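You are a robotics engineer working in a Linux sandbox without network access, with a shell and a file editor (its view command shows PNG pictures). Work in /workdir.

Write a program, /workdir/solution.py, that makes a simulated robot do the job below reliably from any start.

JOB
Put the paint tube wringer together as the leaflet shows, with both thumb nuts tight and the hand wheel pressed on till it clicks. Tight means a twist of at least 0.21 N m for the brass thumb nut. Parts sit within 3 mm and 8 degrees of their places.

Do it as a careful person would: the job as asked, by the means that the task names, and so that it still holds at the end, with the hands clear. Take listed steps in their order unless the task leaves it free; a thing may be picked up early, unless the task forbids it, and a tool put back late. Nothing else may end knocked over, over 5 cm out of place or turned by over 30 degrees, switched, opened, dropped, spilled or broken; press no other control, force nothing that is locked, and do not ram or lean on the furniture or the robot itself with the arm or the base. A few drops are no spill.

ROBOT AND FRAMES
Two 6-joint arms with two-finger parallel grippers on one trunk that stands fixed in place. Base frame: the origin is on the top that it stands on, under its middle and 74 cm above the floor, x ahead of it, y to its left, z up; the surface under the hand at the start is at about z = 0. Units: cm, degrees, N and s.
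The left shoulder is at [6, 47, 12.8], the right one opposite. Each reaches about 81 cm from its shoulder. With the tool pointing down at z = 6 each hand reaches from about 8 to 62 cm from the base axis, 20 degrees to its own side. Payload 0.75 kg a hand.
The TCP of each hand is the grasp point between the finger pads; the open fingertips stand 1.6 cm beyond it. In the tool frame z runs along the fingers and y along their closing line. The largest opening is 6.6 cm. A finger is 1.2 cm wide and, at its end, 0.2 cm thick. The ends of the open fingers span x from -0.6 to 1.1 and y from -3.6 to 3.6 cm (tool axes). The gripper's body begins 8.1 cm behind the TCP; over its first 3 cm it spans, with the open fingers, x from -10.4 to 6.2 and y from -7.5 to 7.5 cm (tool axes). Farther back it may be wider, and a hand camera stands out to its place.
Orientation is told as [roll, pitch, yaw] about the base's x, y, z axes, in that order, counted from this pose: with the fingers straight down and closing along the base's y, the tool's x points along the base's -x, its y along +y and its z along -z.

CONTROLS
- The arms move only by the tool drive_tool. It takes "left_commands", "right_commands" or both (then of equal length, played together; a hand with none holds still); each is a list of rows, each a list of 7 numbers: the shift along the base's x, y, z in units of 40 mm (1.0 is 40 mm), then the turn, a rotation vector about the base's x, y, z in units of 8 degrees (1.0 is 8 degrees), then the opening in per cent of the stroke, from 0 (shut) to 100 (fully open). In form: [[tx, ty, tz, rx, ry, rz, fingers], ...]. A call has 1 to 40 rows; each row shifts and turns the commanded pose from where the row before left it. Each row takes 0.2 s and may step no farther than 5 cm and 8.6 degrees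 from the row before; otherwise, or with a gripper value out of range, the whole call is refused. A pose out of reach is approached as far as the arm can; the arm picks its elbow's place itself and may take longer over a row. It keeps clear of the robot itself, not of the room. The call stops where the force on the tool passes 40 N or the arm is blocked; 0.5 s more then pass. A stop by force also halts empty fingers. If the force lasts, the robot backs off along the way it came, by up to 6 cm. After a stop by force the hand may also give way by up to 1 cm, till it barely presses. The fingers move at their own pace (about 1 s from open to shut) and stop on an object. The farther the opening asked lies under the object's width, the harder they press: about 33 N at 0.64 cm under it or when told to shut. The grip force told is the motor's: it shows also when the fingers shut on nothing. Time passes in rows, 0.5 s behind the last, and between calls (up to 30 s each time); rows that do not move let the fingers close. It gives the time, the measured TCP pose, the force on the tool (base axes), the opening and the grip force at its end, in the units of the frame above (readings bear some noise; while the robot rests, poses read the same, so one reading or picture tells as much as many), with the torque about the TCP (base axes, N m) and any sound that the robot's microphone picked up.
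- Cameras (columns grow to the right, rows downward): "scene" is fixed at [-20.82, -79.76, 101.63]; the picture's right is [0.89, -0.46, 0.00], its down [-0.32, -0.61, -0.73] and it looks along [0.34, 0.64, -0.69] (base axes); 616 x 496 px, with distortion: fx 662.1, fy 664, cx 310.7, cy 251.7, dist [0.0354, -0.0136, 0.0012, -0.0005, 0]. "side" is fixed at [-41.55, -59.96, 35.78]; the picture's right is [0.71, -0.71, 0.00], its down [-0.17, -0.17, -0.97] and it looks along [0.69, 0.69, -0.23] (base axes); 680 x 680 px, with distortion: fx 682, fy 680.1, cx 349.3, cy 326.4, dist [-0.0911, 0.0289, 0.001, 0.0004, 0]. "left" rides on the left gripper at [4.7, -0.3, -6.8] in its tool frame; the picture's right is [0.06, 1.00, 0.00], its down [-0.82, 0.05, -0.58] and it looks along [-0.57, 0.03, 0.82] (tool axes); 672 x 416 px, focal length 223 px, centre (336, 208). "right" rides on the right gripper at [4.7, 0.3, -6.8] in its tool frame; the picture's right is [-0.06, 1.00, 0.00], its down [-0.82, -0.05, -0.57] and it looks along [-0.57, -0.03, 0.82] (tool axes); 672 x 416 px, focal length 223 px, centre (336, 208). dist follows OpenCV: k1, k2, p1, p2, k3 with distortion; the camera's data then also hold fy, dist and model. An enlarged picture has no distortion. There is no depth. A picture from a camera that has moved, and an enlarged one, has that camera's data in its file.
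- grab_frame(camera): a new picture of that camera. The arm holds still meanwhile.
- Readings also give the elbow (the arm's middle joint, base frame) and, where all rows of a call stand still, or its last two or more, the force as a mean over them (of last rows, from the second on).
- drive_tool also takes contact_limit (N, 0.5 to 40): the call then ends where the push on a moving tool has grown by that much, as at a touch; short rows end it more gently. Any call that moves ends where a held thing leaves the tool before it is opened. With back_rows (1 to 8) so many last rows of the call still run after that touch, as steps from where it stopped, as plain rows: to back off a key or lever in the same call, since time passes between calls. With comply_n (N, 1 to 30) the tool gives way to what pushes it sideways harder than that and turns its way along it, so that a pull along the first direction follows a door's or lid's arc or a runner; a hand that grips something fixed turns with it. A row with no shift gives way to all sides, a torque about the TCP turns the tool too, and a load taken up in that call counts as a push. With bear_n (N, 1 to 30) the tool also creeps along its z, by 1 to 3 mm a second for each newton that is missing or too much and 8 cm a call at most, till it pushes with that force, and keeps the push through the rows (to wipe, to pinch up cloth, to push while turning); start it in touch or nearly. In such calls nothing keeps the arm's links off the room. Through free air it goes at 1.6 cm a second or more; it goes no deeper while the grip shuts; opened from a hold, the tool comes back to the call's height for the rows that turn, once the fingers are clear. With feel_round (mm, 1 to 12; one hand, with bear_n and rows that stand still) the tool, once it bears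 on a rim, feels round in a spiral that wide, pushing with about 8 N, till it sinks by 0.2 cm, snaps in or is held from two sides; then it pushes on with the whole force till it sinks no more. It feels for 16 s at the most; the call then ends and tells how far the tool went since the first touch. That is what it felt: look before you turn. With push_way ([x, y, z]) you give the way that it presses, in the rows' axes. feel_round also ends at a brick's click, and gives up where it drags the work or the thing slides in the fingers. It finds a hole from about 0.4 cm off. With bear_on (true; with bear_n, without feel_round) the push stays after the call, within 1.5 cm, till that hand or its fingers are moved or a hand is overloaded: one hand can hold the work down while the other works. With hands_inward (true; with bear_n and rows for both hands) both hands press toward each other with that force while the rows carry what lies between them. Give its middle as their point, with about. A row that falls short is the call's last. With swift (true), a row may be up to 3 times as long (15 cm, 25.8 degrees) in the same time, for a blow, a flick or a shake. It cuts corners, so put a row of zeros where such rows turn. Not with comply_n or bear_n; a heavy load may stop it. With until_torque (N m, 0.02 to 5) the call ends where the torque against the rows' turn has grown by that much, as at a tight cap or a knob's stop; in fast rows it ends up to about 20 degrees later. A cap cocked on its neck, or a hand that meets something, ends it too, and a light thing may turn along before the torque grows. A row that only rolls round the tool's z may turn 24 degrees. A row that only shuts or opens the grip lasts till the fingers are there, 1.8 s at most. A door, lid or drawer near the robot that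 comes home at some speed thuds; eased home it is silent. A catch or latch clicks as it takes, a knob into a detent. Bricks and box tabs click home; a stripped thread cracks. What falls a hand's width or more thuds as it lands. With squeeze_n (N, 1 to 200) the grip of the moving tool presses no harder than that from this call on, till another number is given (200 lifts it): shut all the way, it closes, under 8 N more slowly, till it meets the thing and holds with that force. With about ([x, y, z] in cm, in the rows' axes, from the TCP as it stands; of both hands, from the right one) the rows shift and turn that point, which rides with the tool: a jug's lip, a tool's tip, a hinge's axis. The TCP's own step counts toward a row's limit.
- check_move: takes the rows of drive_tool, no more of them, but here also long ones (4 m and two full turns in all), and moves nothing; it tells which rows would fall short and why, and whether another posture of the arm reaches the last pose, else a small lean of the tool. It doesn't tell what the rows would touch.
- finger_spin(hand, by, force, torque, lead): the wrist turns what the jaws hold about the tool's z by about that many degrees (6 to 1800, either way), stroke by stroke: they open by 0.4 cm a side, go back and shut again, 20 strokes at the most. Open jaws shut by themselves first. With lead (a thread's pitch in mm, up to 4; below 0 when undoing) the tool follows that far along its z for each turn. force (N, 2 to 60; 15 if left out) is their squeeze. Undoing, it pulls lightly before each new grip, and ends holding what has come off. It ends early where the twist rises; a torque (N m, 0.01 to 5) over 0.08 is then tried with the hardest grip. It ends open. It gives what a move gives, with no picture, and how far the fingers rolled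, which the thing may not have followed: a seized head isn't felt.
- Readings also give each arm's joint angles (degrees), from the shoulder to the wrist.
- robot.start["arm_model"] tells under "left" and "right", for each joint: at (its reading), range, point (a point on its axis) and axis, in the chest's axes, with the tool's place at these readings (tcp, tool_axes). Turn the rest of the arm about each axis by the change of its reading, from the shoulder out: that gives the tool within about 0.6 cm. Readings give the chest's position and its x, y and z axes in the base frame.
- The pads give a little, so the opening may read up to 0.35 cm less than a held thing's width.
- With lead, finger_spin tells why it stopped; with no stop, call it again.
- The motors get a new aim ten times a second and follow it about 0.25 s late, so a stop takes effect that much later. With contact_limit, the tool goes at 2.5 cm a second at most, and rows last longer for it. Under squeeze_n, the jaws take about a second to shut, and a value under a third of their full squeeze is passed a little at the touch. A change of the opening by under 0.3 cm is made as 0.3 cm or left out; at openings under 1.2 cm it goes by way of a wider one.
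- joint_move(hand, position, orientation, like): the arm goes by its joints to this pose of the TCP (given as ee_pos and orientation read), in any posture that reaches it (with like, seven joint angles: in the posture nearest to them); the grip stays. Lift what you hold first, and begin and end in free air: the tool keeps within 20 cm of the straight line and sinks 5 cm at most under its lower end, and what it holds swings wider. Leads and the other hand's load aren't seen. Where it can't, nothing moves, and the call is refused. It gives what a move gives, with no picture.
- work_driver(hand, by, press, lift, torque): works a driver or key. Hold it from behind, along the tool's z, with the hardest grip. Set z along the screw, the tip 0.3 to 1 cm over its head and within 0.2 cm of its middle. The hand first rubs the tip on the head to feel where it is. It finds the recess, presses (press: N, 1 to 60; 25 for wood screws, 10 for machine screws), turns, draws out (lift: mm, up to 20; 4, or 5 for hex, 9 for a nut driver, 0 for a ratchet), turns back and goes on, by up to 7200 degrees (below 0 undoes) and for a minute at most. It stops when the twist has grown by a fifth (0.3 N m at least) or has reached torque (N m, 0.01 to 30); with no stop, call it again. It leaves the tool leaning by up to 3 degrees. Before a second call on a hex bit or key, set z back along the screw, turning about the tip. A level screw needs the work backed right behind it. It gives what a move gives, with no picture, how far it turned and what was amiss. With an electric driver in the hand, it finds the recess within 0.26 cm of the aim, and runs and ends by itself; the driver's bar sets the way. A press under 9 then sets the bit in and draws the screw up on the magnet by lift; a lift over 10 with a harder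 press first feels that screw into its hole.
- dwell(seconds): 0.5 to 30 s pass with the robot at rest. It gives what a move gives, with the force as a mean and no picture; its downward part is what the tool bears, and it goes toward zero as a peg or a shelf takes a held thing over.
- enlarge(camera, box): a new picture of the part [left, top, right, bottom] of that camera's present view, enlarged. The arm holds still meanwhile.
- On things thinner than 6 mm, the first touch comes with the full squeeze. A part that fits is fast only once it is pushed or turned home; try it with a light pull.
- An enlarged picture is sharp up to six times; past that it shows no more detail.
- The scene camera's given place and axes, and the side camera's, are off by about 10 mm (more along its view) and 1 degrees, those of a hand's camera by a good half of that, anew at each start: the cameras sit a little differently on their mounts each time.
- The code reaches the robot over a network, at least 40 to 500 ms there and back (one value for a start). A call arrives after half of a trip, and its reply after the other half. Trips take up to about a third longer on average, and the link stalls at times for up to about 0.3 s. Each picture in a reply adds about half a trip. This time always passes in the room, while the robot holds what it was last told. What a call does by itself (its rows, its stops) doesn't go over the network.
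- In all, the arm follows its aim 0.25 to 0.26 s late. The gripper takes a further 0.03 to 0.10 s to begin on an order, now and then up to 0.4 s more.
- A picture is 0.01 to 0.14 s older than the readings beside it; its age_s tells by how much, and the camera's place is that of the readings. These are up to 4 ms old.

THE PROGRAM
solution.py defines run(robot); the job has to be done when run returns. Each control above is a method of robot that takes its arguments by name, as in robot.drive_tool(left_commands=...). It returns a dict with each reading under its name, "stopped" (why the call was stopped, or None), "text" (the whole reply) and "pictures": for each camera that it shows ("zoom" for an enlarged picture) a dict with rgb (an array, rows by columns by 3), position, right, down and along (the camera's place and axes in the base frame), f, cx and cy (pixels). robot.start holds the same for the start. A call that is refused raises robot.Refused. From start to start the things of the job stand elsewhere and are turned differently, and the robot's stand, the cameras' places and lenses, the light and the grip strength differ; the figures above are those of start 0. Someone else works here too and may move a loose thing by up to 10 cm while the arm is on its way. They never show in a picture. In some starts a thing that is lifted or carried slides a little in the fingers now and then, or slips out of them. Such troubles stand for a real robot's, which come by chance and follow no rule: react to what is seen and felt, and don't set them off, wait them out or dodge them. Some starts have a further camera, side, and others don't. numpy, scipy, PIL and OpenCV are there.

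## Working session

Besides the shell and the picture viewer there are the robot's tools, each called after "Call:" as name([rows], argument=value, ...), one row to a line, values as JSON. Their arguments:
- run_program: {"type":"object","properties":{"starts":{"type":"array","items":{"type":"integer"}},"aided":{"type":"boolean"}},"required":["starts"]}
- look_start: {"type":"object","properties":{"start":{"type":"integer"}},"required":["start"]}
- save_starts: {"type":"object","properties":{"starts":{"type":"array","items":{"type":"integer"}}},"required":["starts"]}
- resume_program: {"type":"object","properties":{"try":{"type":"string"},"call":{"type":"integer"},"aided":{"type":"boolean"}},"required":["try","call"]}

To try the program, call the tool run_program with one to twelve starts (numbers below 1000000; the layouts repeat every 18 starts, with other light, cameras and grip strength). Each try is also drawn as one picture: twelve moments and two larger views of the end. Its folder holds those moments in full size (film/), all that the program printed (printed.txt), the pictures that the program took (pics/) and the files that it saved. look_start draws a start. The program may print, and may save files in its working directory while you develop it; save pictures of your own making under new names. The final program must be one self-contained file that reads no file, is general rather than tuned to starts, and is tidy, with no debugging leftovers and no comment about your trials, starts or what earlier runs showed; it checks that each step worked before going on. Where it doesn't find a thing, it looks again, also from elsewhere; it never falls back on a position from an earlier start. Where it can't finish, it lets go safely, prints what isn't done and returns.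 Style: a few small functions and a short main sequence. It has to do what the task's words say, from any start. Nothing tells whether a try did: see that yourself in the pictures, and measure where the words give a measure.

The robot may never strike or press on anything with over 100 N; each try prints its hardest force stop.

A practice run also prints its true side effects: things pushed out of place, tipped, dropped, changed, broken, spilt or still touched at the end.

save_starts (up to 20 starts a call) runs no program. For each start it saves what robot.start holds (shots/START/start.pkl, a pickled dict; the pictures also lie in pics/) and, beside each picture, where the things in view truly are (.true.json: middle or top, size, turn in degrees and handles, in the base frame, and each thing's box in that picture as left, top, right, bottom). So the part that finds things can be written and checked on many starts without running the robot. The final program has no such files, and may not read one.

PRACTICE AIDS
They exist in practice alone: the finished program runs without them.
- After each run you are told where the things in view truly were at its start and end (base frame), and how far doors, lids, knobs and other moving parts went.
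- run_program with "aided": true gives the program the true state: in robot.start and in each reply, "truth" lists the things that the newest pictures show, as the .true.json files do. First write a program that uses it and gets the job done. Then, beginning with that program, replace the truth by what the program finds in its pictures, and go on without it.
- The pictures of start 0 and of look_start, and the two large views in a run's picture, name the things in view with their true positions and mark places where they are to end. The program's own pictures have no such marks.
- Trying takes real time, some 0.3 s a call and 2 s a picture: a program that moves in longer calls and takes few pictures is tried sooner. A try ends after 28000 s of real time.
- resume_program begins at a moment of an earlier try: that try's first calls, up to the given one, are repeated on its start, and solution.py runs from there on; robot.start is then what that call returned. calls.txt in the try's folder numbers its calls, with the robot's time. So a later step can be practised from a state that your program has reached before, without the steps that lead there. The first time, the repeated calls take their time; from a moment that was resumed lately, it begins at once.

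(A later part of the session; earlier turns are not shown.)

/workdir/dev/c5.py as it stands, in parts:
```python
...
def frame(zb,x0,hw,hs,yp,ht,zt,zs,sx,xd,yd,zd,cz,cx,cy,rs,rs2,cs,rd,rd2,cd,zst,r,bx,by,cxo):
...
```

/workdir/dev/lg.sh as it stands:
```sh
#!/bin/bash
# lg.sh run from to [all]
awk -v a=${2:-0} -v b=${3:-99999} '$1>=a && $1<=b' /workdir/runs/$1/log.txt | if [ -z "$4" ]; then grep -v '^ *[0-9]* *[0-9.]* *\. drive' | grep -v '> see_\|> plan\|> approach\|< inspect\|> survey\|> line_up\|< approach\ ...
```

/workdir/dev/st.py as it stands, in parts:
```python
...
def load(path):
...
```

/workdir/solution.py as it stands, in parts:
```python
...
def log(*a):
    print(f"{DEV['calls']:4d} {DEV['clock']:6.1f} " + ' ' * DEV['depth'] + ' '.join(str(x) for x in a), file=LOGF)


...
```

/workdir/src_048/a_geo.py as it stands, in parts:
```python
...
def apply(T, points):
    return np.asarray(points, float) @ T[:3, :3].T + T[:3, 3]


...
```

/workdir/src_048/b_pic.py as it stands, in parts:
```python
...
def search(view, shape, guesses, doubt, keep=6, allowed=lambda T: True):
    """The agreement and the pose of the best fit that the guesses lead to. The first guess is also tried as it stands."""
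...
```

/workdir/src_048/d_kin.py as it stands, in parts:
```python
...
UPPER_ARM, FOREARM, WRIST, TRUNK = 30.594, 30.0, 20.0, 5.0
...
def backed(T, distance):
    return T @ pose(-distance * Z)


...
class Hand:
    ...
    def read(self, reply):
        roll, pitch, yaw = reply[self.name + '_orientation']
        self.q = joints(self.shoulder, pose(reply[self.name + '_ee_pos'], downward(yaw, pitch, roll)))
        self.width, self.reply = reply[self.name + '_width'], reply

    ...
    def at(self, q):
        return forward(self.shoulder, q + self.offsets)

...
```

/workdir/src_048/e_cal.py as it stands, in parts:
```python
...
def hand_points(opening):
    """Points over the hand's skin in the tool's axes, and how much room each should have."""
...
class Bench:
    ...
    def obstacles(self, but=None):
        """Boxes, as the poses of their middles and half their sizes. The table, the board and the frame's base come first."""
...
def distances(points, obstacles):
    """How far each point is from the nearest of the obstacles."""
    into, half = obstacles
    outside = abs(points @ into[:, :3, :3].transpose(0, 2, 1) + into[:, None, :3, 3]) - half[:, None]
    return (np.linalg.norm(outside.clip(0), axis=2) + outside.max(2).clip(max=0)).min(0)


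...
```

```bash
cd /workdir && dev/lg.sh 048_start128 262 312 all | cut -c1-200
```

```text
 262 686.5 . drive_ l 4 [ 6.59 -7.47 1.87] w 3.72 F [-0.7 -4.7 4.6] tq [0.21, -0.06, 0.01] 
 263 687.6 . drive_ l 1 {'squeeze_n': 200} [ 6.56 -7.43 1.79] w 2.62 F [-0.4 5.6 4.7] tq [-0.19, -0.1, -0.02] 
 264 689.1 . drive_ l 5 [ 6.51 -7.67 5.59] w 2.62 F [ 0.5 0.9 -5.7] tq [-0.22, -0.02, -0.02] 
 264 689.1 > see_held left
 265 689.1 see NUT 0.58 [ 6.9 -7.9 4.41] rot [ 0.9 0. 12.6] #133
 265 689.1 < see_held 0.02 cpu 0.2
 265 689.1 < fetch None cpu 5.1
 265 689.1 CHECKPOINT holding thumb nut real 2045 cpu 298
 265 689.1 > slide_in left
 266 693.7 . drive_ l 18 [27.54 -0.37 18.56] w 2.62 F [-8.7 18.1 -7.9] tq [-0.13, -0.02, 0.04] 
 267 695.1 . drive_ l 4 [27.57 -0.26 16.5 ] w 2.62 F [ 10. -19.3 4.7] tq [0.13, 0.19, 0.0] 
 267 695.1 > see_held left
 268 695.1 see NUT 0.56 [27.97 -0.36 15.32] rot [-0.1 0.4 -0.3] #134
 268 695.1 see NUT 0.56 [27.97 -0.36 15.32] rot [-0.1 0.4 -0.3] #135
 268 695.1 see NUT 0.56 [27.97 -0.36 15.32] rot [-0.1 0.6 -0.7] #136
 268 695.1 < see_held 0.01 cpu 2.1
 268 695.1 > see_frame left
 269 695.1 see FRAME 0.47 [24.28 4.28 0.11] rot [0.3 0.2 0.4] #137
 269 695.1 see BRIDGED 0.74 [24.21 4.26 -0.03] rot [0. 0. 0.5] #138
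 270 700.0 . drive_ l 4 [27.27 -0.02 14.69] w 2.62 F [ 8.3 -16.7 2.3] tq [0.15, 0.14, -0.05] 
 270 700.0 > see_held left
 271 700.0 see NUT 0.60 [27.7 -0.1 13.55] rot [ 0.5 -0. -0.2] #139
 271 700.0 < see_held 0.02 cpu 0.2
 271 700.0 > see_frame left
 272 700.0 see FRAME 0.44 [24.29 4.3 0.13] rot [-0. 0.4 0.5] #140
 272 700.0 see BRIDGED 0.77 [24.19 4.26 -0.06] rot [-0.5 0.1 0.5] #141
 272 700.0 nudge [ 0.02 0.01 -0. ] -> [ 0.02 0.01 -0. ] 0 calls
 272 700.0 > creep_in left
 273 705.1 . drive_ l 16 {'bear_n': 5, 'push_way': [-0.00214302600184918, -0.009425547210911874, -0.9999532821583853]} [27.32 -0.07 13.73] w 2.62 F [ 5.8 -14.5 9.7] tq [0.25, 0.11, 0.0] 
 273 705.1 bear 5 [-0.02 -0.01 1.58] [ 1.1 -0.1 -0. ] -> [ 0.04 -0.08 0.62] [ 0.4 -0.5 0. ] F [6.95, -14.63, 8.38] HEARD 
 273 705.1 > see_held left
 274 705.1 see NUT 0.67 [27.75 -0.18 12.58] rot [ 0.4 -0.2 -0.2] #142
 274 705.1 < see_held 0.01 cpu 0.3
 274 705.1 > see_frame left
 275 705.1 see FRAME 0.36 [24.28 4.28 0.08] rot [-0.3 0.6 0.8] #143
 275 705.1 see BRIDGED 0.76 [24.21 4.24 -0.05] rot [-0.6 0. 0.7] #144
 275 705.1 < creep_in True cpu 1.1
 275 705.1 < slide_in None cpu 5.4
 276 707.6 . drive_ l 1 {'squeeze_n': 200} [27.26 0.03 13.48] w 4.22 F [ 5. -9.3 3.4] tq [0.21, 0.11, 0.02] 
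 277 709.6 . drive_ l 7 [27.32 -0.22 19.5 ] w 4.22 F [-9.1 18.1 -8.6] tq [-0.14, -0.16, -0.01] 
 277 709.6 > check left thumb nut grip(w2.77 z[ 0. 0. -1.] p[0. 0. 1.25] True)
 277 709.6 > see_frame left thumb nut
 278 709.6 see FRAME 0.51 [24.15 4.23 -0.16] rot [-0.7 0.7 0.6] #145
 278 709.6 see BRIDGED 0.77 [24.18 4.24 -0.06] rot [ 0.3 -0. 0.2] #146
 279 709.6 see NUT 0.70 [27.7 -0.19 12.58] rot [-0.1 0.3 0.1] #147
 279 709.6 < check True cpu 1.3
 279 709.6 CHECKPOINT on stud thumb nut real 2105 cpu 305
 279 709.6 > tighten thumb nut
 279 709.6 > reach_nut left thumb nut
 280 712.0 . joint_ l 0 {'hand': 'left', 'position': [27.32, -0.22, 19.5], 'orientation': [-3.0, -0.2, -88.8]} [27.38 -0.27 19.21] w 4.22 F [ 0.5 -0.3 3.4] tq [-0.08, -0.06, 0.0] 
 281 714.2 . drive_ l 8 [27.37 -0.25 18.66] w 4.22 F [ 2.4 -5.3 3.1] tq [0.1, 0.05, 0.0] 
 281 714.2 roll -160 -> -159 tq -0.00 w 4.22 []
 282 714.2 see NUT 0.76 [27.78 -0.23 12.64] rot [-0.4 -0.3 0.2] #148
 283 716.9 . drive_ l 7 [27.37 0.12 13.49] w 4.22 F [ 7.3 -17. 3.9] tq [0.23, 0.09, -0.06] 
 283 716.9 < reach_nut 0.71 cpu 0.5
 284 718.3 . drive_ l 1 {'squeeze_n': 23} [27.33 0.14 13.5 ] w 2.65 F [ 4.7 -8.9 -0.2] tq [-0.16, 0.03, -0.02] 
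 285 721.7 . drive_ l 14 {'until_torque': 0.12} [27.51 0.24 13.87] w 2.65 F [ 1.3 -3.4 -1.8] tq [-0.17, -0.1, 0.04] 
 285 721.7 roll 160 -> 159 tq 0.04 w 2.65 []
 286 722.7 HEARD drive_tool thud
 286 722.7 . drive_ l 1 {'squeeze_n': 200} [27.5 0.26 13.88] w 4.35 F [ 5.1 -9.1 1.1] tq [0.04, 0.02, -0.01] heard: thud
 287 724.1 . drive_ l 4 [27.45 0.21 17.78] w 4.35 F [-8.4 16.5 -6.5] tq [-0.17, -0.07, 0.08] 
 287 724.1 > reach_nut left thumb nut
 288 724.9 . joint_ l 0 {'hand': 'left', 'position': [27.45, 0.21, 17.78], 'orientation': [2.4, -0.3, 135.1]} [27.47 0.14 17.46] w 4.35 F [-0.1 -0.2 2.5] tq [-0.04, 0.0, 0.02] 
 289 728.3 . drive_ l 14 [27.42 0.28 16.96] w 4.35 F [-4. 8.5 -2.1] tq [-0.11, -0.06, -0.02] 
 289 728.3 roll -160 -> -159 tq 0.02 w 4.35 []
 290 728.3 see NUT 0.22 [27.79 -0.79 12.22] rot [0.5 0.1 0.1] #149
 290 728.3 ! reach_nut it does not show on its stud
 290 728.3 ! tighten it does not show on its stud
 290 728.3 CHECKPOINT mishap thumb nut real 2134 cpu 306
 290 728.3 > recover thumb nut
 291 729.9 . drive_ l 1 {'squeeze_n': 200} [27.4 0.31 16.95] w 4.85 F [-3.7 5.4 -1.5] tq [0.01, -0.01, -0.03] 
 292 731.3 . drive_ l 4 [27.42 0.21 19.18] w 4.85 F [-7.8 16.7 -7.6] tq [-0.19, -0.06, 0.03] 
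 293 732.3 . drive_ r 1 {'squeeze_n': 200} [ 25.39 -32.46 32.99] w 3.49 F [1.5 1.8 3.9] tq [-0.22, 0.21, -0.04] 
 294 733.5 . drive_ r 3 [ 25.34 -32.5 33.01] w 3.49 F [-1. -1.6 -3.8] tq [0.12, -0.26, -0.03] 
 295 741.2 . drive_ l 35 [26.98 -0.47 20.21] w 6.54 F [-7.5 19.4 -8.4] tq [-0.17, -0.09, 0.03] 
 295 741.2 > check left thumb nut grip(w2.77 z[ 0. 0. -1.] p[0. 0. 1.25] True)
 295 741.2 > see_frame left thumb nut
 296 741.2 see FRAME 0.46 [24.21 4.29 -0.15] rot [-0.3 0.5 0.6] #150
 296 741.2 see BRIDGED 0.78 [24.22 4.3 -0.09] rot [ 0.3 -0. 0.5] #151
 297 741.2 see NUT 0.13 [27.85 0.2 12.3 ] rot [ 0.1 -1.2 0.3] #152
 297 741.2 < check False cpu 1.8
 298 750.9 . drive_ l 35 [27.25 -0.39 20.36] w 6.54 F [-9.3 19. -9.1] tq [-0.16, -0.14, 0.03] 
 298 750.9 > check left thumb nut grip(w2.77 z[ 0. 0. -1.] p[0. 0. 1.25] True)
 298 750.9 > see_frame left thumb nut
 299 750.9 see FRAME 0.51 [24.37 4.31 -0.01] rot [ 0.4 -0.1 0.4] #153
 299 750.9 see BRIDGED 0.77 [24.34 4.35 -0.1 ] rot [ 0.5 -0.3 0.4] #154
 300 750.9 see NUT 0.20 [27.81 -0.33 11.82] rot [ 1.2 -1.4 0.3] #155
 300 750.9 < check False cpu 1.9
 300 750.9 < recover None cpu 3.8
 300 750.9 CHECKPOINT before thumb nut real 2168 cpu 309
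 300 750.9 > fetch thumb nut
 300 750.9 > approach thumb nut
 300 750.9 > survey (thumb nut)
 301 761.5 . drive_ l 39 [25.2 31.67 32.05] w 6.54 F [ 4.3 -4.2 1.7] tq [-0.2, -0.14, 0.02] 
 303 770.1 . drive_ r 14 [ 25.53 -14.38 30.91] w 6.58 F [ -4.8 -10.2 -7.9] tq [0.28, -0.08, 0.02] 
 304 770.1 > inspect right thumb nut [43.49 -9.71 0.11]
 305 770.1 < inspect True cpu 0.9
 305 770.1 see NUT 0.80 [42.97 -9.95 0.64] rot [-0. -0. -1.7] #156 up [ 0. -0. 1.] OK [0.8 0.26 0.41]
 305 770.1 < survey None cpu 9.6
 305 770.1 > plan thumb nut
 305 770.1 < plan (right,grip(w2.77 z[ 0. 0.26 -0.97] p[ 0. -0.27 1.21] False),[42.97 -9.95 0.7 ],[12. -6. 0.7]) cpu 1.7
 306 782.1 . drive_ r 21 [40.73 -9.87 7.83] w 3.77 F [0. 2. 3.7] tq [-0.21, 0.17, -0.04] 
 306 782.1 > inspect right thumb nut [42.97 -9.95 0.64]
 307 782.1 < inspect True cpu 1.3
 307 782.1 see NUT 0.77 [ 43.09 -10.01 0.53] rot [-0.3 0.2 -1.7] #157 up [-0. -0.01 1. ] OK [0.77 0.17 0.34 0.76]
 307 782.1 < approach (right,grip(w2.77 z[ 0. 0.26 -0.97] p[ 0. -0.27 1.21] False),[ 43.09 -10.01 0.53],[12. -6. 0.7]) cpu 12.6
 307 782.1 > grasp right thumb nut grip(w2.77 z[ 0. 0.26 -0.97] p[ 0. -0.27 1.21] False) [ 43.09 -10.01 0.53]
 308 785.1 . drive_ r 5 [ 42.18 -10.24 3.51] w 3.77 F [-3.1 -4.6 1.5] tq [0.1, 0.01, 0.01] 
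 309 785.1 see NUT 0.66 [ 43.14 -10.05 0.55] rot [ -0.2 -1.2 -121.5] #158
 310 786.9 . drive_ r 4 [ 42.61 -10.26 2.05] w 3.77 F [-0.2 0.2 2.9] tq [-0.18, 0.21, -0.13] 
 311 787.9 . drive_ r 1 {'squeeze_n': 200} [ 42.61 -10.27 2.03] w 2.69 F [1.8 1.9 8.1] tq [-0.11, 0.17, -0.09] 
 312 789.5 . drive_ r 5 [42.66 -9.99 5.92] w 2.69 F [-0.9 -0.7 -7. ] tq [0.16, -0.22, 0.06] 
 312 789.5 > see_held right
```

```bash
cd /workdir && dev/lg.sh 048_start129 408 475 | cut -c1-200; dev/lg.sh 048_start129 448 456 all | cut -c1-200
```

```text
 409 1024.2 > inspect right thumb nut [ 1.72 -18.82 0.44]
 410 1024.2 see NUT 0.73 [ 1.5 -18.54 0.82] rot [-0.7 -0. 3.7] #175 up [-0. -0.01 1. ] OK [0.73 0.3 0.39 0.73 0.73 0.74 0.42 0.73]
 410 1024.2 > grasp right thumb nut grip(w2.77 z[ 0. 0. -1.] p[0. 0. 1.25] True) [ 1.5 -18.54 0.82]
 412 1029.9 see NUT 0.76 [ 1.47 -18.56 0.8 ] rot [ 0.3 -0.8 -177.8] #176
 413 1031.5 nudge [ 0.2 0.12 -0. ] -> [-0.07 -0.03 0. ] 1 calls
 417 1035.5 see NUT 0.65 [ 1.48 -18.24 4.95] rot [ 0.4 0.3 -179.1] #177
 417 1035.5 < see_held 0.01 cpu 0.3
 417 1035.5 > set_down right [10. -8. 0.7]
 418 1038.2 HEARD drive_tool thud
 418 1038.2 ! set_down it left the fingers
 418 1038.2 ! fetch it left the fingers
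 418 1038.2 CHECKPOINT mishap thumb nut real 2740 cpu 378
 418 1038.2 > recover thumb nut
 424 1051.4 > check left thumb nut grip(w2.77 z[ 0. 0. -1.] p[0. 0. 1.25] True)
 425 1051.4 see FRAME 0.51 [23.45 3.78 0.01] rot [-0.9 -1. -1.5] #178
 425 1051.4 see BRIDGED 0.82 [23.43 3.79 -0.04] rot [-0.3 -0.3 -1.6] #179
 425 1051.4 < see_frame None cpu 2.1
 426 1051.4 see NUT 0.22 [23.97 8.56 11.83] rot [-0.7 -1.3 -1.8] #180
 426 1051.4 < check False cpu 2.9
 427 1061.9 > check left thumb nut grip(w2.77 z[ 0. 0. -1.] p[0. 0. 1.25] True)
 428 1061.9 see FRAME 0.51 [23.41 3.92 -0.12] rot [ 0.5 1.5 -1.9] #181
 428 1061.9 see BRIDGED 0.81 [23.44 3.93 -0.1 ] rot [ 0.2 -0.3 -1.7] #182
 429 1061.9 see NUT 0.20 [24.05 8.12 11.85] rot [ 2.9 0.3 -1.9] #183
 429 1061.9 < check False cpu 1.8
 429 1061.9 < recover None cpu 4.8
 429 1061.9 CHECKPOINT before thumb nut real 2775 cpu 383
 429 1061.9 > fetch thumb nut
 431 1072.2 > inspect left thumb nut [26.09 19.69 1.69]
 432 1072.2 see NUT 0.38 [25.62 19.75 1.66] rot [64.5 2.4 -1. ] #184 up [-0.04 0.9 0.43] no [0.17 0.23 0.16 0.23 0.19 0.38]
 432 1072.2 > inspect left thumb nut [19.78 18.84 0.94]
 433 1072.2 see NUT 0.24 [19.7 19.77 1.7 ] rot [64.8 -0.2 2.4] #185 up [0.02 0.9 0.43] no [0.19 0.24 0.18 0.19 0.21 0.24]
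 435 1087.0 > inspect right thumb nut [ 11.71 -19.08 1.01]
 436 1087.0 see NUT 0.68 [ 11.4 -19.11 0.87] rot [179.7 0.4 -0.1] #186 up [-0. 0.01 -1. ] OK [0.56 0.3 0.68 0.57 0.56 0.46]
 436 1087.0 < survey None cpu 19.4
 436 1087.0 < plan (left,grip(w2.77 z[ 0. -0.71 0.71] p[-0. 0.74 -0.99] False),[ 11.4 -19.11 0.87],[10. -8. 1.39]) cpu 1.6
 438 1106.7 > inspect left thumb nut [ 11.4 -19.11 0.87]
 439 1106.7 see NUT 0.71 [ 11.13 -18.85 0.78] rot [179.8 -0.6 -0.4] #187 up [-0. 0. -1.] OK [0.42 0.28 0.71 0.71 0.37 0.38 0.33 0.71]
 439 1106.7 > grasp left thumb nut grip(w2.77 z[ 0. -0.71 0.71] p[-0. 0.74 -0.99] False) [ 11.13 -18.85 0.78]
 441 1112.9 see NUT 0.70 [ 11.18 -18.89 0.75] rot [ -22.7 -178.3 0.5] #188
 443 1115.7 nudge [-0.09 -0.12 0.14] -> [-0.02 0.01 -0. ] 2 calls
 447 1119.7 see NUT 0.80 [ 11.16 -18.92 4.21] rot [ -23.1 -178. 0. ] #189
 447 1119.7 < see_held 0.03 cpu 0.2
 447 1119.7 > set_down left [10. -8. 1.39]
 449 1128.1 see NUT 0.80 [ 9.92 -7.95 5.07] rot [ 71.1 -70.9 -70. ] #190
 449 1128.1 < see_held 0.01 cpu 0.2
 452 1133.1 > inspect left thumb nut [ 9.84 -7.89 1.4 ]
 453 1133.1 see NUT 0.72 [ 9.86 -7.87 1.34] rot [ 69.6 -69.5 -69.1] #191 up [-0. 1. -0.01] OK [0.34 0.72 0.32 0.72 0.37 0.46 0.4 0.72]
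 453 1133.1 < set_down None cpu 3.2
 453 1133.1 < plan (right,grip(w2.77 z[ 0. 0.97 -0.26] p[ 0. -1.01 0.47] False),[ 9.86 -7.87 1.39],[10. -8. 1.04]) cpu 1.8
 454 1139.1 ! approach the arm was stopped: stopped in row 3 (left hand): the force on the tool passed its limit at 40 N (the readings are from after the stop); the commanded pose is now the measured 
 454 1139.1 ! fetch the arm was stopped: stopped in row 3 (left hand): the force on the tool passed its limit at 40 N (the readings are from after the stop); the commanded pose is now the measured one
 454 1139.1 CHECKPOINT mishap thumb nut real 2917 cpu 414
 454 1139.1 > recover thumb nut
 458 1144.7 CHECKPOINT before thumb nut real 2925 cpu 414
 458 1144.7 > fetch thumb nut
 458 1144.7 < plan (right,grip(w2.77 z[ 0. 0.97 -0.26] p[ 0. -1.01 0.47] False),[ 9.86 -7.87 1.39],[10. -8. 1.04]) cpu 2.3
 460 1160.1 > inspect right thumb nut [ 9.86 -7.87 1.34]
 461 1160.1 see NUT 0.60 [ 9.89 -7.74 1.43] rot [ 68. -67.8 -70.1] #192 up [-0. 1. 0.03] OK [0.22 0.6 0.29 0.57 0.26 0.28 0.34 0.62]
 461 1160.1 > grasp right thumb nut grip(w2.77 z[ 0. 0.97 -0.26] p[ 0. -1.01 0.47] False) [ 9.89 -7.74 1.43]
 463 1165.5 see NUT 0.67 [ 9.91 -7.75 1.49] rot [-69.3 -69.5 69.5] #193
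 464 1167.2 nudge [0.17 0.17 0.04] -> [ 0.07 -0.02 0.02] 1 calls
 468 1171.2 see NUT 0.66 [ 9.97 -7.51 5.59] rot [-69.5 -69.1 68.8] #194
 468 1171.2 < see_held 0.04 cpu 0.3
 468 1171.2 > set_down right [10. -8. 1.04]
 470 1177.3 see NUT 0.70 [ 9.64 -8.22 4.2 ] rot [-25.9 -14.2 57.6] #195
 470 1177.3 < see_held 0.04 cpu 0.3
 473 1182.6 > inspect right thumb nut [10.09 -7.9 1.21]
 474 1182.6 see NUT 0.75 [10.57 -8.23 0.7 ] rot [-0.1 -0.4 0.8] #196 up [ 0.01 -0. 1. ] OK [0.75 0.28 0.34 0.24]
 474 1182.6 < set_down None cpu 2.0
 474 1182.6 < plan (left,grip(w2.77 z[ 0. 0. -1.] p[0. 0. 1.25] True),[10.57 -8.23 0.71],None) cpu 1.4
 448 1128.1 . drive_ l 37 [10.85 -8.37 5.24] w 2.62 F [-6.2 20.7 -0.4] tq [-0.09, 0.07, 0.02] 
 448 1128.1 > see_held left
 449 1128.1 see NUT 0.80 [ 9.92 -7.95 5.07] rot [ 71.1 -70.9 -70. ] #190
 449 1128.1 < see_held 0.01 cpu 0.2
 450 1130.2 . drive_ l 6 [10.81 -8.2 1.48] w 2.62 F [ 3.7 -7.5 5.3] tq [0.26, 0.04, -0.21] 
 451 1131.2 . drive_ l 1 {'squeeze_n': 200} [10.82 -8.15 1.3 ] w 3.63 F [-1.7 4.5 1.7] tq [0.03, 0.05, -0.02] 
 452 1133.1 . drive_ l 6 [14.14 -7.7 4.73] w 3.63 F [-14.2 21.8 -10.6] tq [-0.63, 0.57, 0.23] 
 452 1133.1 > inspect left thumb nut [ 9.84 -7.89 1.4 ]
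 453 1133.1 < inspect True cpu 3.0
 453 1133.1 see NUT 0.72 [ 9.86 -7.87 1.34] rot [ 69.6 -69.5 -69.1] #191 up [-0. 1. -0.01] OK [0.34 0.72 0.32 0.72 0.37 0.46 0.4 0.72]
 453 1133.1 < set_down None cpu 3.2
 453 1133.1 > approach thumb nut
 453 1133.1 > survey (thumb nut)
 453 1133.1 > plan thumb nut
 453 1133.1 < plan (right,grip(w2.77 z[ 0. 0.97 -0.26] p[ 0. -1.01 0.47] False),[ 9.86 -7.87 1.39],[10. -8. 1.04]) cpu 1.8
 454 1139.1 . drive_ l 31 [14.12 -6.34 4.45] w 3.63 F [-3.3 11.3 -2.1] tq [0.16, 0.15, -0.13] stopped in row 3 (left hand): the force on the tool passed its limit at 40 N (the readings are from after 
 454 1139.1 ! approach the arm was stopped: stopped in row 3 (left hand): the force on the tool passed its limit at 40 N (the readings are from after the stop); the commanded pose is now the measured 
 454 1139.1 ! fetch the arm was stopped: stopped in row 3 (left hand): the force on the tool passed its limit at 40 N (the readings are from after the stop); the commanded pose is now the measured one
 454 1139.1 CHECKPOINT mishap thumb nut real 2917 cpu 414
 454 1139.1 > recover thumb nut
 455 1140.1 . drive_ l 1 {'squeeze_n': 200} [14.13 -6.38 4.49] w 4.13 F [-4.4 9.8 -0.6] tq [0.19, -0.01, -0.13] stops so far: 1, the hardest at 40 N
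 456 1142.7 . drive_ l 10 [12.91 -4.61 19.28] w 4.13 F [-1.1 3.5 -6.4] tq [-0.18, -0.08, 0.22] stops so far: 1, the hardest at 40 N
```

```bash
cd /workdir/dev && cat > p2.py <<'E'
from st import *
b=load('048_start129/ck_454.pkl'); D,_=pickle.load(open('/workdir/runs/048_start129/data.pkl','rb'))
print(b.frame[:3,3]); ob=b.obstacles(b.parts[8]); pts,w=hand_points(3.6)
for d in D:
    if d['call'] in (448,450,452,454,456):
        h=b.hands[d['hand']]; print(d['call'],np.degrees(d['q0']),'end',np.degrees(d['q']))
        for q in ([d['q0']]+list(d['aims']))[:9] if d['call']!=448 else d['aims'][-8:]:
            T=h.at(q); P=apply(T,pts); r=distances(P,(ob[0][2:],ob[1][2:])); i=r.argmin()
            print('   ',T[:3,3],np.degrees(q).round(),'clear',r[i].round(1),pts[i],P[i],'wrist',backed(T,WRIST)[:3,3])
E
python3 p2.py; grep -n "see \(FRAME\|BRIDGED\)" ../runs/048_start129/log.txt | awk '$2>420 && $2<510' | cut -c1-120
```

```text
[23.44  3.93 -0.1 ]
448 [-80.94 -36.41  59.01 -34.23  28.5   51.76] end [-72.38 -19.58  24.48 -37.92  99.08 -71.68]
    [ 9.63 -3.68 17.88] [-71. -38.  37. -42. 104. -76.] clear 4.3 [-11.     0.87  -9.6 ] [24.18 -2.75 16.71] wrist [23.97 -4.11 31.81]
    [10.03 -4.62 14.94] [-71. -35.  38. -41. 101. -74.] clear 1.5 [-11.    2.6  -9.6] [24.58 -1.93 13.92] wrist [24.26 -4.87 28.99]
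    [10.41 -5.7  12.62] [-71. -32.  36. -40.  99. -72.] clear 0.9 [-11.     2.6  -10.97] [25.93 -3.02 12.61] wrist [24.56 -5.68 26.76]
    [10.69 -6.49  9.83] [-71. -28.  35. -40.  97. -70.] clear 1.7 [-11.    2.6 -13.7] [28.15 -3.81 11.75] wrist [24.84 -6.48 23.97]
    [10.93 -7.29  7.04] [-71. -24.  33. -40.  96. -69.] clear 1.2 [-11.     2.6  -10.97] [26.45 -4.63  7.03] wrist [25.06 -7.3  21.19]
    [11.03 -7.69  5.64] [-72. -22.  31. -40.  96. -69.] clear 1.6 [-11.     2.6  -10.97] [26.56 -5.05  5.65] wrist [25.16 -7.72 19.8 ]
    [11.1  -7.97  4.66] [-72. -21.  30. -40.  95. -68.] clear 1.9 [ -9.25   2.6  -12.33] [26.35 -5.35  6.88] wrist [25.21 -8.01 18.83]
    [11.12 -8.09  4.24] [-72. -20.  29. -40.  95. -68.] clear 2.0 [ -9.25   2.6  -12.33] [26.38 -5.48  6.47] wrist [25.24 -8.14 18.41]
450 [-72.38 -19.58  24.48 -37.92  99.08 -71.68] end [-71.68 -18.66  30.91 -39.81  93.33 -66.27]
    [10.98 -7.99  5.83] [-72. -20.  24. -38.  99. -72.] clear 2.2 [-11.    2.6  -9.6] [25.62 -5.62  5.45] wrist [24.59 -8.69 20.47]
    [11.06 -7.77  3.64] [-72. -18.  27. -39.  97. -70.] clear 1.9 [-9.25  2.6  -9.6 ] [24.4  -5.31  4.2 ] wrist [24.98 -8.53 17.98]
    [11.08 -7.75  2.73] [-72. -18.  29. -39.  96. -68.] clear 1.5 [-11.    2.6  -9.6] [25.66 -5.19  1.91] wrist [25.14 -8.33 16.94]
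    [11.1  -7.73  1.81] [-72. -18.  30. -39.  94. -67.] clear 1.5 [-11.     2.6  -10.97] [26.63 -5.13  1.81] wrist [25.28 -8.13 15.9 ]
    [11.11 -7.72  1.35] [-71. -18.  31. -40.  93. -66.] clear 1.2 [-2.52  4.64 -4.4 ] [16.   -3.1   2.76] wrist [25.35 -8.03 15.39]
    [11.12 -7.72  1.03] [-71. -18.  31. -40.  93. -66.] clear 0.9 [-2.52  4.64 -4.4 ] [16.   -3.08  2.41] wrist [25.4  -7.96 15.03]
    [11.12 -7.71  0.89] [-71. -18.  32. -40.  93. -66.] clear 0.8 [-2.52  4.64 -4.4 ] [16.   -3.07  2.26] wrist [25.42 -7.92 14.88]
452 [-71.59 -18.48  31.05 -40.04  93.29 -66.09] end [-68.38 -16.19  20.1  -40.2  102.87 -69.01]
    [10.95 -7.85  1.93] [-72. -18.  31. -40.  93. -66.] clear 1.6 [-11.     2.6  -10.97] [26.49 -5.28  1.79] wrist [25.22 -8.03 15.94]
    [12.27 -7.65  3.08] [-70. -18.  29. -40.  96. -67.] clear 1.4 [-11.    2.6  -9.6] [26.83 -5.04  2.01] wrist [26.52 -7.81 17.11]
    [13.34 -7.43  4.17] [-69. -18.  27. -40.  98. -68.] clear 0.5 [ -2.6    6.14 -10.3 ] [22.5  -1.36  9.61] wrist [27.6  -7.6  18.19]
    [14.36 -7.12  4.52] [-68. -17.  24. -40. 101. -68.] clear -0.1 [ -2.6    6.14 -10.3 ] [23.55 -1.12 10.  ] wrist [28.69 -7.48 18.46]
    [14.87 -7.03  5.12] [-68. -17.  22. -40. 102. -69.] clear -0.2 [ -2.6   7.5 -10.3] [24.07  0.33 10.62] wrist [29.22 -7.39 19.04]
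    [15.21 -6.98  5.55] [-67. -17.  21. -40. 103. -70.] clear -0.3 [ -2.6    6.14 -10.3 ] [24.42 -0.98 10.99] wrist [29.58 -7.33 19.45]
    [15.35 -6.96  5.74] [-67. -17.  20. -40. 103. -70.] clear -0.3 [ -2.6    6.14 -10.3 ] [24.56 -0.95 11.17] wrist [29.74 -7.3  19.63]
454 [-68.38 -16.19  20.1  -40.2  102.87 -69.01] end [-67.76 -18.01  25.15 -40.63 103.35 -69.65]
    [14.3  -7.3   5.35] [-68. -16.  20. -40. 103. -69.] clear -0.4 [ -2.6   7.5 -10.3] [23.66 -0.08 10.75] wrist [28.66 -7.81 19.26]
    [14.1  -6.28  8.8 ] [-68. -23.  27. -40. 102. -68.] clear 1.2 [-2.6   6.14 -8.95] [22.41 -0.29 13.23] wrist [28.35 -6.53 22.83]
    [13.52 -5.07 11.65] [-68. -28.  32. -40. 103. -69.] clear 0.6 [ -9.25   2.6  -10.97] [27.88 -2.75 12.63] wrist [27.91 -5.48 25.53]
    [13.09 -4.02 14.36] [-68. -33.  35. -41. 104. -70.] clear 0.5 [-11.    2.6  -9.6] [27.68 -1.69 13.13] wrist [27.48 -4.43 28.24]
    [12.64 -2.98 17.07] [-68. -36.  36. -41. 106. -72.] clear 3.2 [-11.     0.87  -9.6 ] [27.2  -2.39 15.82] wrist [27.03 -3.4  30.95]
    [12.41 -2.46 18.42] [-68. -38.  37. -41. 107. -72.] clear 4.6 [-11.     0.87  -9.6 ] [26.97 -1.87 17.18] wrist [26.79 -2.88 32.31]
    [12.25 -2.1  19.37] [-68. -39.  37. -42. 107. -73.] clear 5.5 [-11.     0.87  -9.6 ] [26.81 -1.51 18.13] wrist [26.63 -2.52 33.26]
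    [12.18 -1.94 19.77] [-68. -40.  37. -42. 107. -73.] clear 5.9 [-11.     0.87  -9.6 ] [26.74 -1.36 18.54] wrist [26.56 -2.37 33.67]
    [13.06 -0.27 20.23] [-67. -45.  45. -38. 104. -65.] clear 7.0 [-11.    2.6  -9.6] [27.8   1.24 19.6 ] wrist [26.7  -0.11 34.86]
456 [-67.79 -17.95  24.9  -40.58 103.41 -69.71] end [-68.16 -26.33  12.79 -46.12 117.53 -84.97]
    [14.28 -6.01  5.14] [-68. -18.  25. -41. 103. -70.] clear -0.4 [ -2.6    6.14 -10.3 ] [23.71 -0.37 10.6 ] wrist [29.06 -7.17 18.57]
    [14.25 -5.57  7.74] [-68. -21.  27. -41. 104. -71.] clear 0.3 [-2.6   4.77 -8.95] [22.65 -1.14 12.14] wrist [29.07 -6.6  21.13]
    [14.11 -5.24  9.47] [-68. -23.  27. -41. 105. -72.] clear 0.7 [ -7.5    2.6  -10.97] [27.29 -2.84 11.42] wrist [28.95 -6.26 22.83]
    [13.97 -4.92 11.19] [-68. -25.  28. -42. 107. -73.] clear 0.4 [-7.5  2.6 -9.6] [26.14 -2.44 12.22] wrist [28.83 -5.92 24.54]
    [13.91 -4.77 13.25] [-68. -27.  27. -42. 108. -74.] clear 0.4 [-11.    2.6  -9.6] [28.43 -2.14 11.73] wrist [28.7  -5.6  26.69]
    [13.78 -4.49 15.08] [-68. -28.  26. -43. 109. -76.] clear 1.0 [-11.    2.6  -9.6] [28.3  -1.88 13.59] wrist [28.53 -5.27 28.56]
    [13.57 -4.15 16.81] [-68. -29.  25. -43. 111. -77.] clear 2.7 [-11.    2.6  -9.6] [28.1  -1.58 15.32] wrist [28.31 -4.97 30.3 ]
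    [13.33 -3.82 18.53] [-68. -30.  23. -44. 113. -79.] clear 4.5 [-11.    2.6  -9.6] [27.87 -1.29 17.07] wrist [28.04 -4.69 32.05]
    [13.19 -3.66 19.39] [-68. -30.  22. -45. 114. -81.] clear 5.3 [-11.     0.87  -9.6 ] [27.72 -2.89 17.86] wrist [27.89 -4.56 32.93]
902: 425 1051.4    see FRAME 0.51 [23.45  3.78  0.01] rot [-0.9 -1.  -1.5]  #178
903: 425 1051.4    see BRIDGED 0.82 [23.43  3.79 -0.04] rot [-0.3 -0.3 -1.6]  #179
910: 428 1061.9    see FRAME 0.51 [23.41  3.92 -0.12] rot [ 0.5  1.5 -1.9]  #181
911: 428 1061.9    see BRIDGED 0.81 [23.44  3.93 -0.1 ] rot [ 0.2 -0.3 -1.7]  #182
1041: 488 1214.0   see FRAME 0.42 [23.87  3.51  0.04] rot [ 0.4 -0.   2.9]  #201
1042: 488 1214.0   see BRIDGED 0.76 [23.77  3.5   0.02] rot [-0.3 -0.3  1.4]  #202
1048: 491 1217.1   see FRAME 0.39 [23.76  3.53  0.1 ] rot [-0.8 -0.5  0.6]  #204
1049: 491 1217.1   see BRIDGED 0.78 [23.8   3.52  0.04] rot [-0.3 -0.4  1.3]  #205
1061: 497 1226.9    see FRAME 0.41 [23.73  3.54  0.08] rot [-0.6 -0.5  0.6]  #207
1062: 497 1226.9    see BRIDGED 0.78 [23.76  3.51 -0.02] rot [-0.3 -0.3  1.3]  #208
1069: 500 1232.4   see FRAME 0.38 [23.9   3.6   0.29] rot [-0.1 -1.9  1.8]  #209
1070: 500 1232.4   see BRIDGED 0.79 [23.79  3.51 -0.04] rot [-0.4 -0.3  1.4]  #210
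```

```bash
cd /workdir/dev && cat > n5.py <<'E'
import glob,re,sys
for f in sorted(glob.glob('/workdir/runs/04[578]_start*/log.txt')):
    L=open(f).read().split('\n')
    for i,l in enumerate(L):
        if 'CHECKPOINT on stud' in l:
            out=[];z=None
            for x in L[i+1:]:
                if 'CHECKPOINT' in x: break
                m=re.search(r'< reach_nut ([-\d.]+)',x)
                if m: out.append('h'+m.group(1))
                m=re.search(r"\. drive_ l \d+ (\{.*\}) \[ *([-\d.]+) +([-\d.]+) +([-\d.]+) *\]",x)
                if m:
                    if 'until_torque' in m.group(1): out.append('(%+.2f%s)'%(float(m.group(4))-z,'s' if 'stopped' in x or 'torque against' in x or 'twist' in x else ''))
                    z=float(m.group(4))
            print(f.split('/')[3],' '.join(out[:13]))
E
python3 n5.py
```

```text
045_start72 h0.75 (+0.02) h0.64 (-0.09) h0.54 (-0.08) h0.48 (-0.05) h0.38 (-0.06) h0.31 (-0.13) h0.22
045_start72 h0.68 (-0.05) h0.53 (-0.07) h0.41 (-0.11) h0.36 (-0.10) h0.24 (-0.08) h0.17 (-0.14) h0.09
045_start73 h0.73 (-0.02) h0.62 (-0.08) h0.50 (+0.03) h0.46 (+0.03) h0.35 (+0.13) h0.28 (-0.11) h0.18
045_start73 h0.52 (-0.05) h0.44 (-0.10) h0.35 (-0.09) h0.25 (-0.10) h0.19 (-0.09) h0.09 (-0.06) h0.01
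045_start74 h0.73 (+0.00) h0.60 (-0.08) h0.54 (+0.11) h0.45 (+0.06) h0.36 (-0.04) h0.28 (+0.01) h0.25
045_start74 h0.55 (-0.08) h0.46 (-0.04) h0.36 (-0.03) h0.28 (-0.06) h0.17 (-0.03) h0.12 (-0.04) h0.03
045_start76 h0.66 (-0.01) h0.54 (-0.07) h0.50 (+0.05) h0.36 (+0.04) h0.31 (-0.08) h0.21 (+0.09) h0.12
045_start76 h0.74 (-0.06) h0.65 (-0.04) h0.52 (-0.10) h0.43 (-0.09) h0.34 (-0.05) h0.26 (-0.12) h0.15
045_start77 h0.71 (-0.14) h0.61 (+0.07) h0.57 (+0.03) h0.45 (+0.07) h0.35 (-0.01) h0.29 (+0.14) h0.16
045_start77 h0.64 (-0.12) h0.57 (-0.10) h0.49 (-0.13) h0.40 (-0.13) h0.30 (-0.06) h0.19 (-0.10) h0.15
045_start81 h0.73 (-0.11) h0.57 (-0.05) h0.48 (-0.12) h0.43 (-0.03) h0.31 (-0.12) h0.24 (-0.01) h0.19
045_start81 h0.69 (-0.13) h0.56 (-0.07) h0.49 (-0.11) h0.42 (-0.11) h0.36 (-0.13) h0.23 (-0.10) h0.16
045_start83 h0.71 (-0.07) h0.61 (-0.03) h0.48 (+0.01) h0.48 (-0.03) h0.36 (+0.03) h0.22 (+0.02) h0.18
045_start83 h0.73 (-0.11) h0.57 (-0.12) h0.49 (-0.08) h0.44 (-0.09) h0.30 (-0.03) h0.22 (-0.08) h0.14
045_start84 h0.71 (-0.05) h0.67 (-0.08) h0.56 (+0.01) h0.46 (+0.09) h0.37 (-0.10) h0.28 (-0.02) h0.22
045_start84 h0.70 (-0.12) h0.61 (-0.10) h0.47 (-0.13) h0.40 (-0.13) h0.35 (-0.13) h0.22 (-0.13) h0.15
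045_start85 h0.57 (+0.05) h0.66 (-0.05) h0.51 (+0.00) h0.46 (+0.09) h0.34 (+0.14) h0.26 (+0.02) h0.20
045_start85 h0.68 (+0.01) h0.57 (-0.09) h0.47 (-0.04) h0.40 (-0.10) h0.28 (+0.00) h0.22 (-0.10) h0.11
045_start86 h0.72 (+0.10) h0.63 (-0.08) h0.57 (-0.01) h0.43 (+0.13) h0.34 (-0.08) h0.29 (-0.05) h0.19
045_start86 h0.56 (-0.11) h0.47 (-0.08) h0.40 (-0.18) h0.30 (-0.03) h0.21 (-0.06) h0.14 (-0.14) h0.04
045_start87 h0.72 (-0.11) h0.60 (-0.06) h0.51 (-0.14) h0.45 (-0.04) h0.33 (+0.00) h0.28 (-0.07) h0.19
045_start87 h0.66 (-0.11) h0.53 (-0.09) h0.42 (-0.14) h0.37 (-0.11) h0.29 (-0.05) h0.24 (-0.11) h0.12
045_start88 h0.67 (+0.02) h0.61 (-0.01) h0.49 (+0.11) h0.47 (+0.00) h0.35 (+0.08) h0.30 (-0.02) h0.18
045_start88 h0.57 (-0.07) h0.47 (-0.08) h0.39 (-0.08) h0.32 (-0.10) h0.20 (-0.07) h0.17 (-0.06) h0.08
047_start100 h0.73 (-0.03) h0.63 (-0.04) h0.56 (-0.04) h0.46 (-0.02) h0.39 (-0.12) h0.25 (-0.06) h0.23
047_start100 h0.66 (-0.09) h0.54 (-0.13) h0.44 (-0.07) h0.38 (-0.09) h0.30 (-0.11) h0.17 (-0.12) h0.12
047_start101 h0.68 (-0.07) h0.58 (+0.00) h0.50 (-0.01) h0.44 (-0.04) h0.35 (-0.02) h0.27 (-0.05) h0.12
047_start101 h0.60 (-0.11) h0.52 (-0.11) h0.43 (-0.14) h0.29 (-0.04) h0.24 (-0.12) h0.15 (-0.08) h0.06
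047_start107 h0.62 (-0.09) h0.52 (-0.11) h0.50 (+0.01) h0.37 (+0.05) h0.29 (+0.04) h0.17 (-0.05) h0.11
047_start107 h0.76 (-0.13) h0.61 (-0.05) h0.56 (-0.09) h0.48 (-0.06) h0.38 (-0.08) h0.29 (-0.12) h0.24
047_start108 h0.59 (-0.10) h0.50 (-0.02) h0.41 (+0.00) h0.36 (+0.05) h0.24 (-0.02) h0.17 (+0.04) h0.03
047_start108 h0.70 (-0.08) h0.59 (-0.10) h0.50 (-0.10) h0.40 (+0.08) h0.33 (-0.14) h0.24 (-0.05) h0.16
047_start111 h0.84 (-0.09) h0.76 (-0.06) h0.63 (+0.02) h0.58 (-0.03) h0.53 (-0.01) h0.40 (-0.07) h0.30
047_start111 h0.59 (-0.09) h0.48 (-0.08) h0.42 (-0.09) h0.29 (-0.10) h0.22 (-0.03) h0.16 (-0.07) h0.05
047_start112 h0.67 (-0.09) h0.57 (+0.06) h0.49 (+0.04) h0.36 (-0.01) h0.34 (+0.05) h0.27 (+0.04) h0.14
047_start112 h0.62 (-0.07) h0.53 (-0.08) h0.46 (-0.08) h0.34 (-0.10) h0.28 (-0.05) h0.22 (-0.09) h0.11
047_start114 h0.85 (-0.08) h0.56 (+0.02) h0.35 (+0.06) h0.41 (+0.00) h0.29 (-0.03) h0.30 (+0.02) h0.15
047_start114 h0.75 (-0.06) h0.66 (-0.06) h0.58 (-0.11) h0.49 (-0.11) h0.40 (-0.16) h0.32 (-0.08) h0.26
047_start115 h0.59 (+0.03) h0.55 (-0.04) h0.48 (-0.04) h0.34 (+0.01) h0.30 (+0.02) h0.16 (+0.01) h0.11
047_start115 h0.55 (-0.08) h0.43 (-0.07) h0.33 (-0.05) h0.25 (-0.06) h0.26 (-0.10) h0.10 (-0.08) h0.02
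047_start116 h0.66 (-0.01) h0.58 (+0.01) h0.43 (-0.01) h0.35 (+0.15) h0.30 (-0.04s) h0.25 h0.26 (-0.07)
047_start116 h0.71 (-0.11) h0.61 (-0.10) h0.53 (-0.14) h0.44 (-0.04) h0.35 (-0.10) h0.28 (-0.12) h0.17
047_start122 h0.78 (-0.04) h0.69 (+0.05) h0.62 (-0.04) h0.53 (+0.03) h0.44 (+0.00) h0.35 (-0.07) h0.25
047_start122 h0.53 (-0.05) h0.43 (-0.06) h0.33 (-0.10) h0.29 (+0.03) h0.16 (-0.04) h0.11 (-0.11) h0.03
047_start92 h0.60 (-0.09) h0.55 (-0.06) h0.43 (+0.00) h0.37 (+0.07) h0.26 (+0.06) h0.21 (-0.04) h0.10
047_start92 h0.67 (-0.14) h0.57 (-0.06) h0.50 (-0.10) h0.42 (-0.09) h0.32 (-0.07) h0.23 (-0.15) h0.14
047_start99 h0.81 (-0.01) h0.62 (+0.07) h0.53 (+0.01) h0.47 (-0.12) h0.36 (+0.00) h0.28 (+0.03) h0.21
047_start99 h0.75 (-0.12) h0.64 (-0.10) h0.55 (-0.10) h0.45 (+0.00) h0.38 (-0.14) h0.27 (-0.08) h0.20
048_start123 h0.77 (+0.15) h0.69 (+0.13) h0.62 (+0.06) h0.52 (+0.07) h0.46 (+0.07) h0.35 (+0.00) h0.21
048_start123 h0.69 (-0.10) h0.59 (+0.00) h0.50 (-0.13) h0.40 (-0.10) h0.33 (-0.12) h0.29 (-0.10) h0.15
048_start124 h0.69 (-0.02) h0.61 (+0.01) h0.59 (-0.04) h0.49 (+0.14) h0.40 (+0.02) h0.28 (-0.09) h0.23
048_start124 h0.64 (-0.01) h0.57 (-0.10) h0.46 (-0.08) h0.39 (-0.13) h0.30 (-0.09) h0.20 (-0.07) h0.14
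048_start125 h0.68 (-0.07) h0.60 (+0.04) h0.52 (-0.09) h0.44 (-0.01) h0.32 (-0.05) h0.21 (-0.01) h0.18
048_start125 h0.50 (+0.23) h0.52 (-0.09) h0.43 (-0.11) h0.32 (-0.13) h0.26 (-0.05) h0.19 (-0.09) h0.08
048_start126 h0.67 (-0.13) h0.56 (-0.08) h0.53 (+0.05) h0.40 (-0.11) h0.30 (+0.09) h0.25 (-0.16) h0.14
048_start126 h0.53 (-0.06) h0.48 (-0.11) h0.35 (-0.11) h0.28 (-0.14) h0.20 (-0.07) h0.11 (-0.10) h-0.01
048_start127 h0.62 (-0.15) h0.53 (+0.11) h0.42 (-0.04) h0.30 (+0.04) h0.24 (-0.01) h0.17 (-0.02) h0.05
048_start127 h0.72 (-0.08) h0.62 (-0.07) h0.54 (-0.06) h0.44 (-0.13) h0.34 (-0.07) h0.26 (-0.07) h0.19
048_start128 h0.71 (+0.37)
048_start128 h0.79 (-0.06) h0.68 (+0.00) h0.61 (-0.04) h0.51 (-0.03) h0.42 (+0.00) h0.30 (-0.09) h0.23
048_start128 h0.51 (-0.14) h0.42 (+0.02) h0.39 (-0.13) h0.26 (-0.07) h0.19 (-0.10) h0.11 (-0.07) h-0.03
048_start129 h0.66 (-0.16) h0.60 (+0.30) h0.50 (+0.03) h0.42 (+0.10) h0.32 (+0.08) h0.21 (+0.00) h0.14
048_start129 h0.68 (-0.11) h0.59 (-0.07) h0.46 (-0.04) h0.41 (-0.09) h0.32 (-0.04) h0.25 (-0.03) h0.14
048_start130 h0.65 (-0.11) h0.59 (+0.13) h0.45 (-0.06) h0.40 (+0.14) h0.32 (+0.12) h0.23 (+0.08) h0.16
048_start130 h0.75 (-0.08) h0.64 (-0.07) h0.58 (-0.07) h0.46 (-0.09) h0.38 (-0.13) h0.31 (-0.07) h0.22
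048_start131 h0.75 (-0.02) h0.63 (-0.03) h0.57 (-0.02) h0.48 (-0.06) h0.36 (+0.00) h0.31 (-0.04) h0.21
048_start131 h0.60 (-0.07) h0.51 (-0.09) h0.44 (-0.10) h0.35 (-0.13) h0.24 (-0.09) h0.16 (-0.09) h0.05
048_start134 h0.72 (-0.03) h0.58 (-0.04) h0.58 (-0.04) h0.48 (+0.01) h0.36 (+0.08) h0.27 (-0.02s) h0.19
048_start134 h0.62 (-0.11) h0.54 (-0.09) h0.45 (-0.11) h0.36 (-0.06) h0.27 (-0.10) h0.19 (-0.15) h0.12
048_start135 h0.86 (-0.25) h0.76 (+0.04) h0.69 (-0.12) h0.57 (-0.07) h0.49 (-0.09) h0.38 (+0.03) h0.32
048_start135 h0.70 (-0.10) h0.62 (-0.10) h0.51 (-0.10) h0.44 (-0.04) h0.34 (-0.09) h0.23 (-0.08) h0.16
048_start140 h0.68 (-0.14) h0.62 (+0.00) h0.51 (+0.10) h0.40 (+0.01) h0.30 (+0.01) h0.21 (+0.07) h0.12
048_start140 h0.76 (-0.08) h0.65 (-0.14) h0.57 (-0.12) h0.45 (-0.12) h0.43 (-0.11) h0.32 (-0.08) h0.20
```

```bash
cd /workdir/dev && cat > n6.py <<'E'
import glob,re,sys
for f in sorted(glob.glob(f'/workdir/runs/{sys.argv[1]}_start*/log.txt')):
    L=open(f).read().split('\n')
    for i,l in enumerate(L):
        if 'CHECKPOINT on stud' in l:
            out=[]
            for x in L[i+1:]:
                if 'CHECKPOINT' in x: break
                m=re.search(r'< reach_nut ([-\d.]+)',x)
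                if m: out.append('| h'+m.group(1))
                m=re.search(r'roll ([-\d]+) -> ([-\d]+) tq ([-\d.]+) w [\d.]+ (stop)?',x)
                if m and m.group(1)!='-160': out.append(m.group(3)[1:]+('@'+m.group(2)+'s' if m.group(4) else ''))
            s=' '.join(out).split('| ')
            print(f.split('/')[3][9:],len(s)-1,'| '.join(s[-4:]))
E
python3 n6.py 048
```

```text
123 8 h0.46 .01 | h0.35 .04 | h0.21 0.32@122s | h0.16 .17 .12 .18 .34 .47
123 8 h0.33 .03 | h0.29 .08 | h0.15 0.35@134s | h0.09 .45
124 8 h0.40 .02 | h0.28 .02 | h0.23 .03@135s | h0.15 .36
124 8 h0.30 .04 | h0.20 0.00 | h0.14 0.02@61s | h0.11 .17 .33 .37
125 8 h0.32 .02 | h0.21 .00 | h0.18 0.09@122s | h0.07 .26 .34 .37
125 9 h0.19 .11 | h0.08 .02 | h0.04 0.08@116s | h-0.06 .24 .42
126 8 h0.30 .02 | h0.25 .05 | h0.14 0.15@116s | h0.05 .23 .35 .44
126 8 h0.20 .02 | h0.11 .06 | h-0.01 0.05@137s | h-0.05 .32 .31 .33 .27 .13 .18 .03 .16 .29 .38
127 8 h0.24 .02 | h0.17 .07 | h0.05 0.23@72s | h-0.00 .33 .24 .23 .18 .07 .20 .31 .45
127 8 h0.34 .03 | h0.26 .03 | h0.19 0.26@108s | h0.11 .42
128 1 | h0.71 .04
128 8 h0.42 .03 | h0.30 .05 | h0.23 0.06@85s | h0.20 .32 .39
128 8 h0.19 .04 | h0.11 .08 | h-0.03 .02@110s | h-0.06 .43
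129 8 h0.32 .03 | h0.21 .01 | h0.14 0.04@104s | h0.06 .08 .17 .27 .31 .36
129 8 h0.32 .03 | h0.25 .03 | h0.14 0.19@74s | h0.10 .44
130 8 h0.32 .06 | h0.23 .01 | h0.16 0.04@112s | h0.06 .30 .34 .25 .23 .18 .11 .10 .16 .24 .43
130 9 h0.31 .05 | h0.22 0.11@107s | h0.14 .34 .32 .28 .20 .21 .15 .13 .11 .26 .35 | h0.17 .37
131 8 h0.36 .01 | h0.31 0.00 | h0.21 0.01@125s | h0.15 .19 .17 0.01 .17 .19 .32 .33 .39
131 8 h0.24 .05 | h0.16 .07 | h0.05 0.20@76s | h0.03 .32 .23 .20 .10 .03 .12 .24 .39
134 10 h0.19 .09 .04 .07 .05 .10 .06 .07 .07 .08 .04 | h0.24 .05 | h0.19 0.18@87s | h0.12 .40
134 8 h0.27 .02 | h0.19 .03 | h0.12 0.09@111s | h0.06 .11 .12 .17 .15 .25 .29 .32 .33 .42
135 8 h0.49 .05 | h0.38 .03 | h0.32 .01@86s | h0.26 .11 .28 .37
135 8 h0.34 .07 | h0.23 .07 | h0.16 0.31@42s | h0.07 .22 .22 .15 .13 .10 .26 .38
140 8 h0.30 .06 | h0.21 0.00 | h0.12 0.29@116s | h0.06 .15 .16 .28 .42
140 8 h0.43 .02 | h0.32 .02 | h0.20 0.23@108s | h0.15 .37
```

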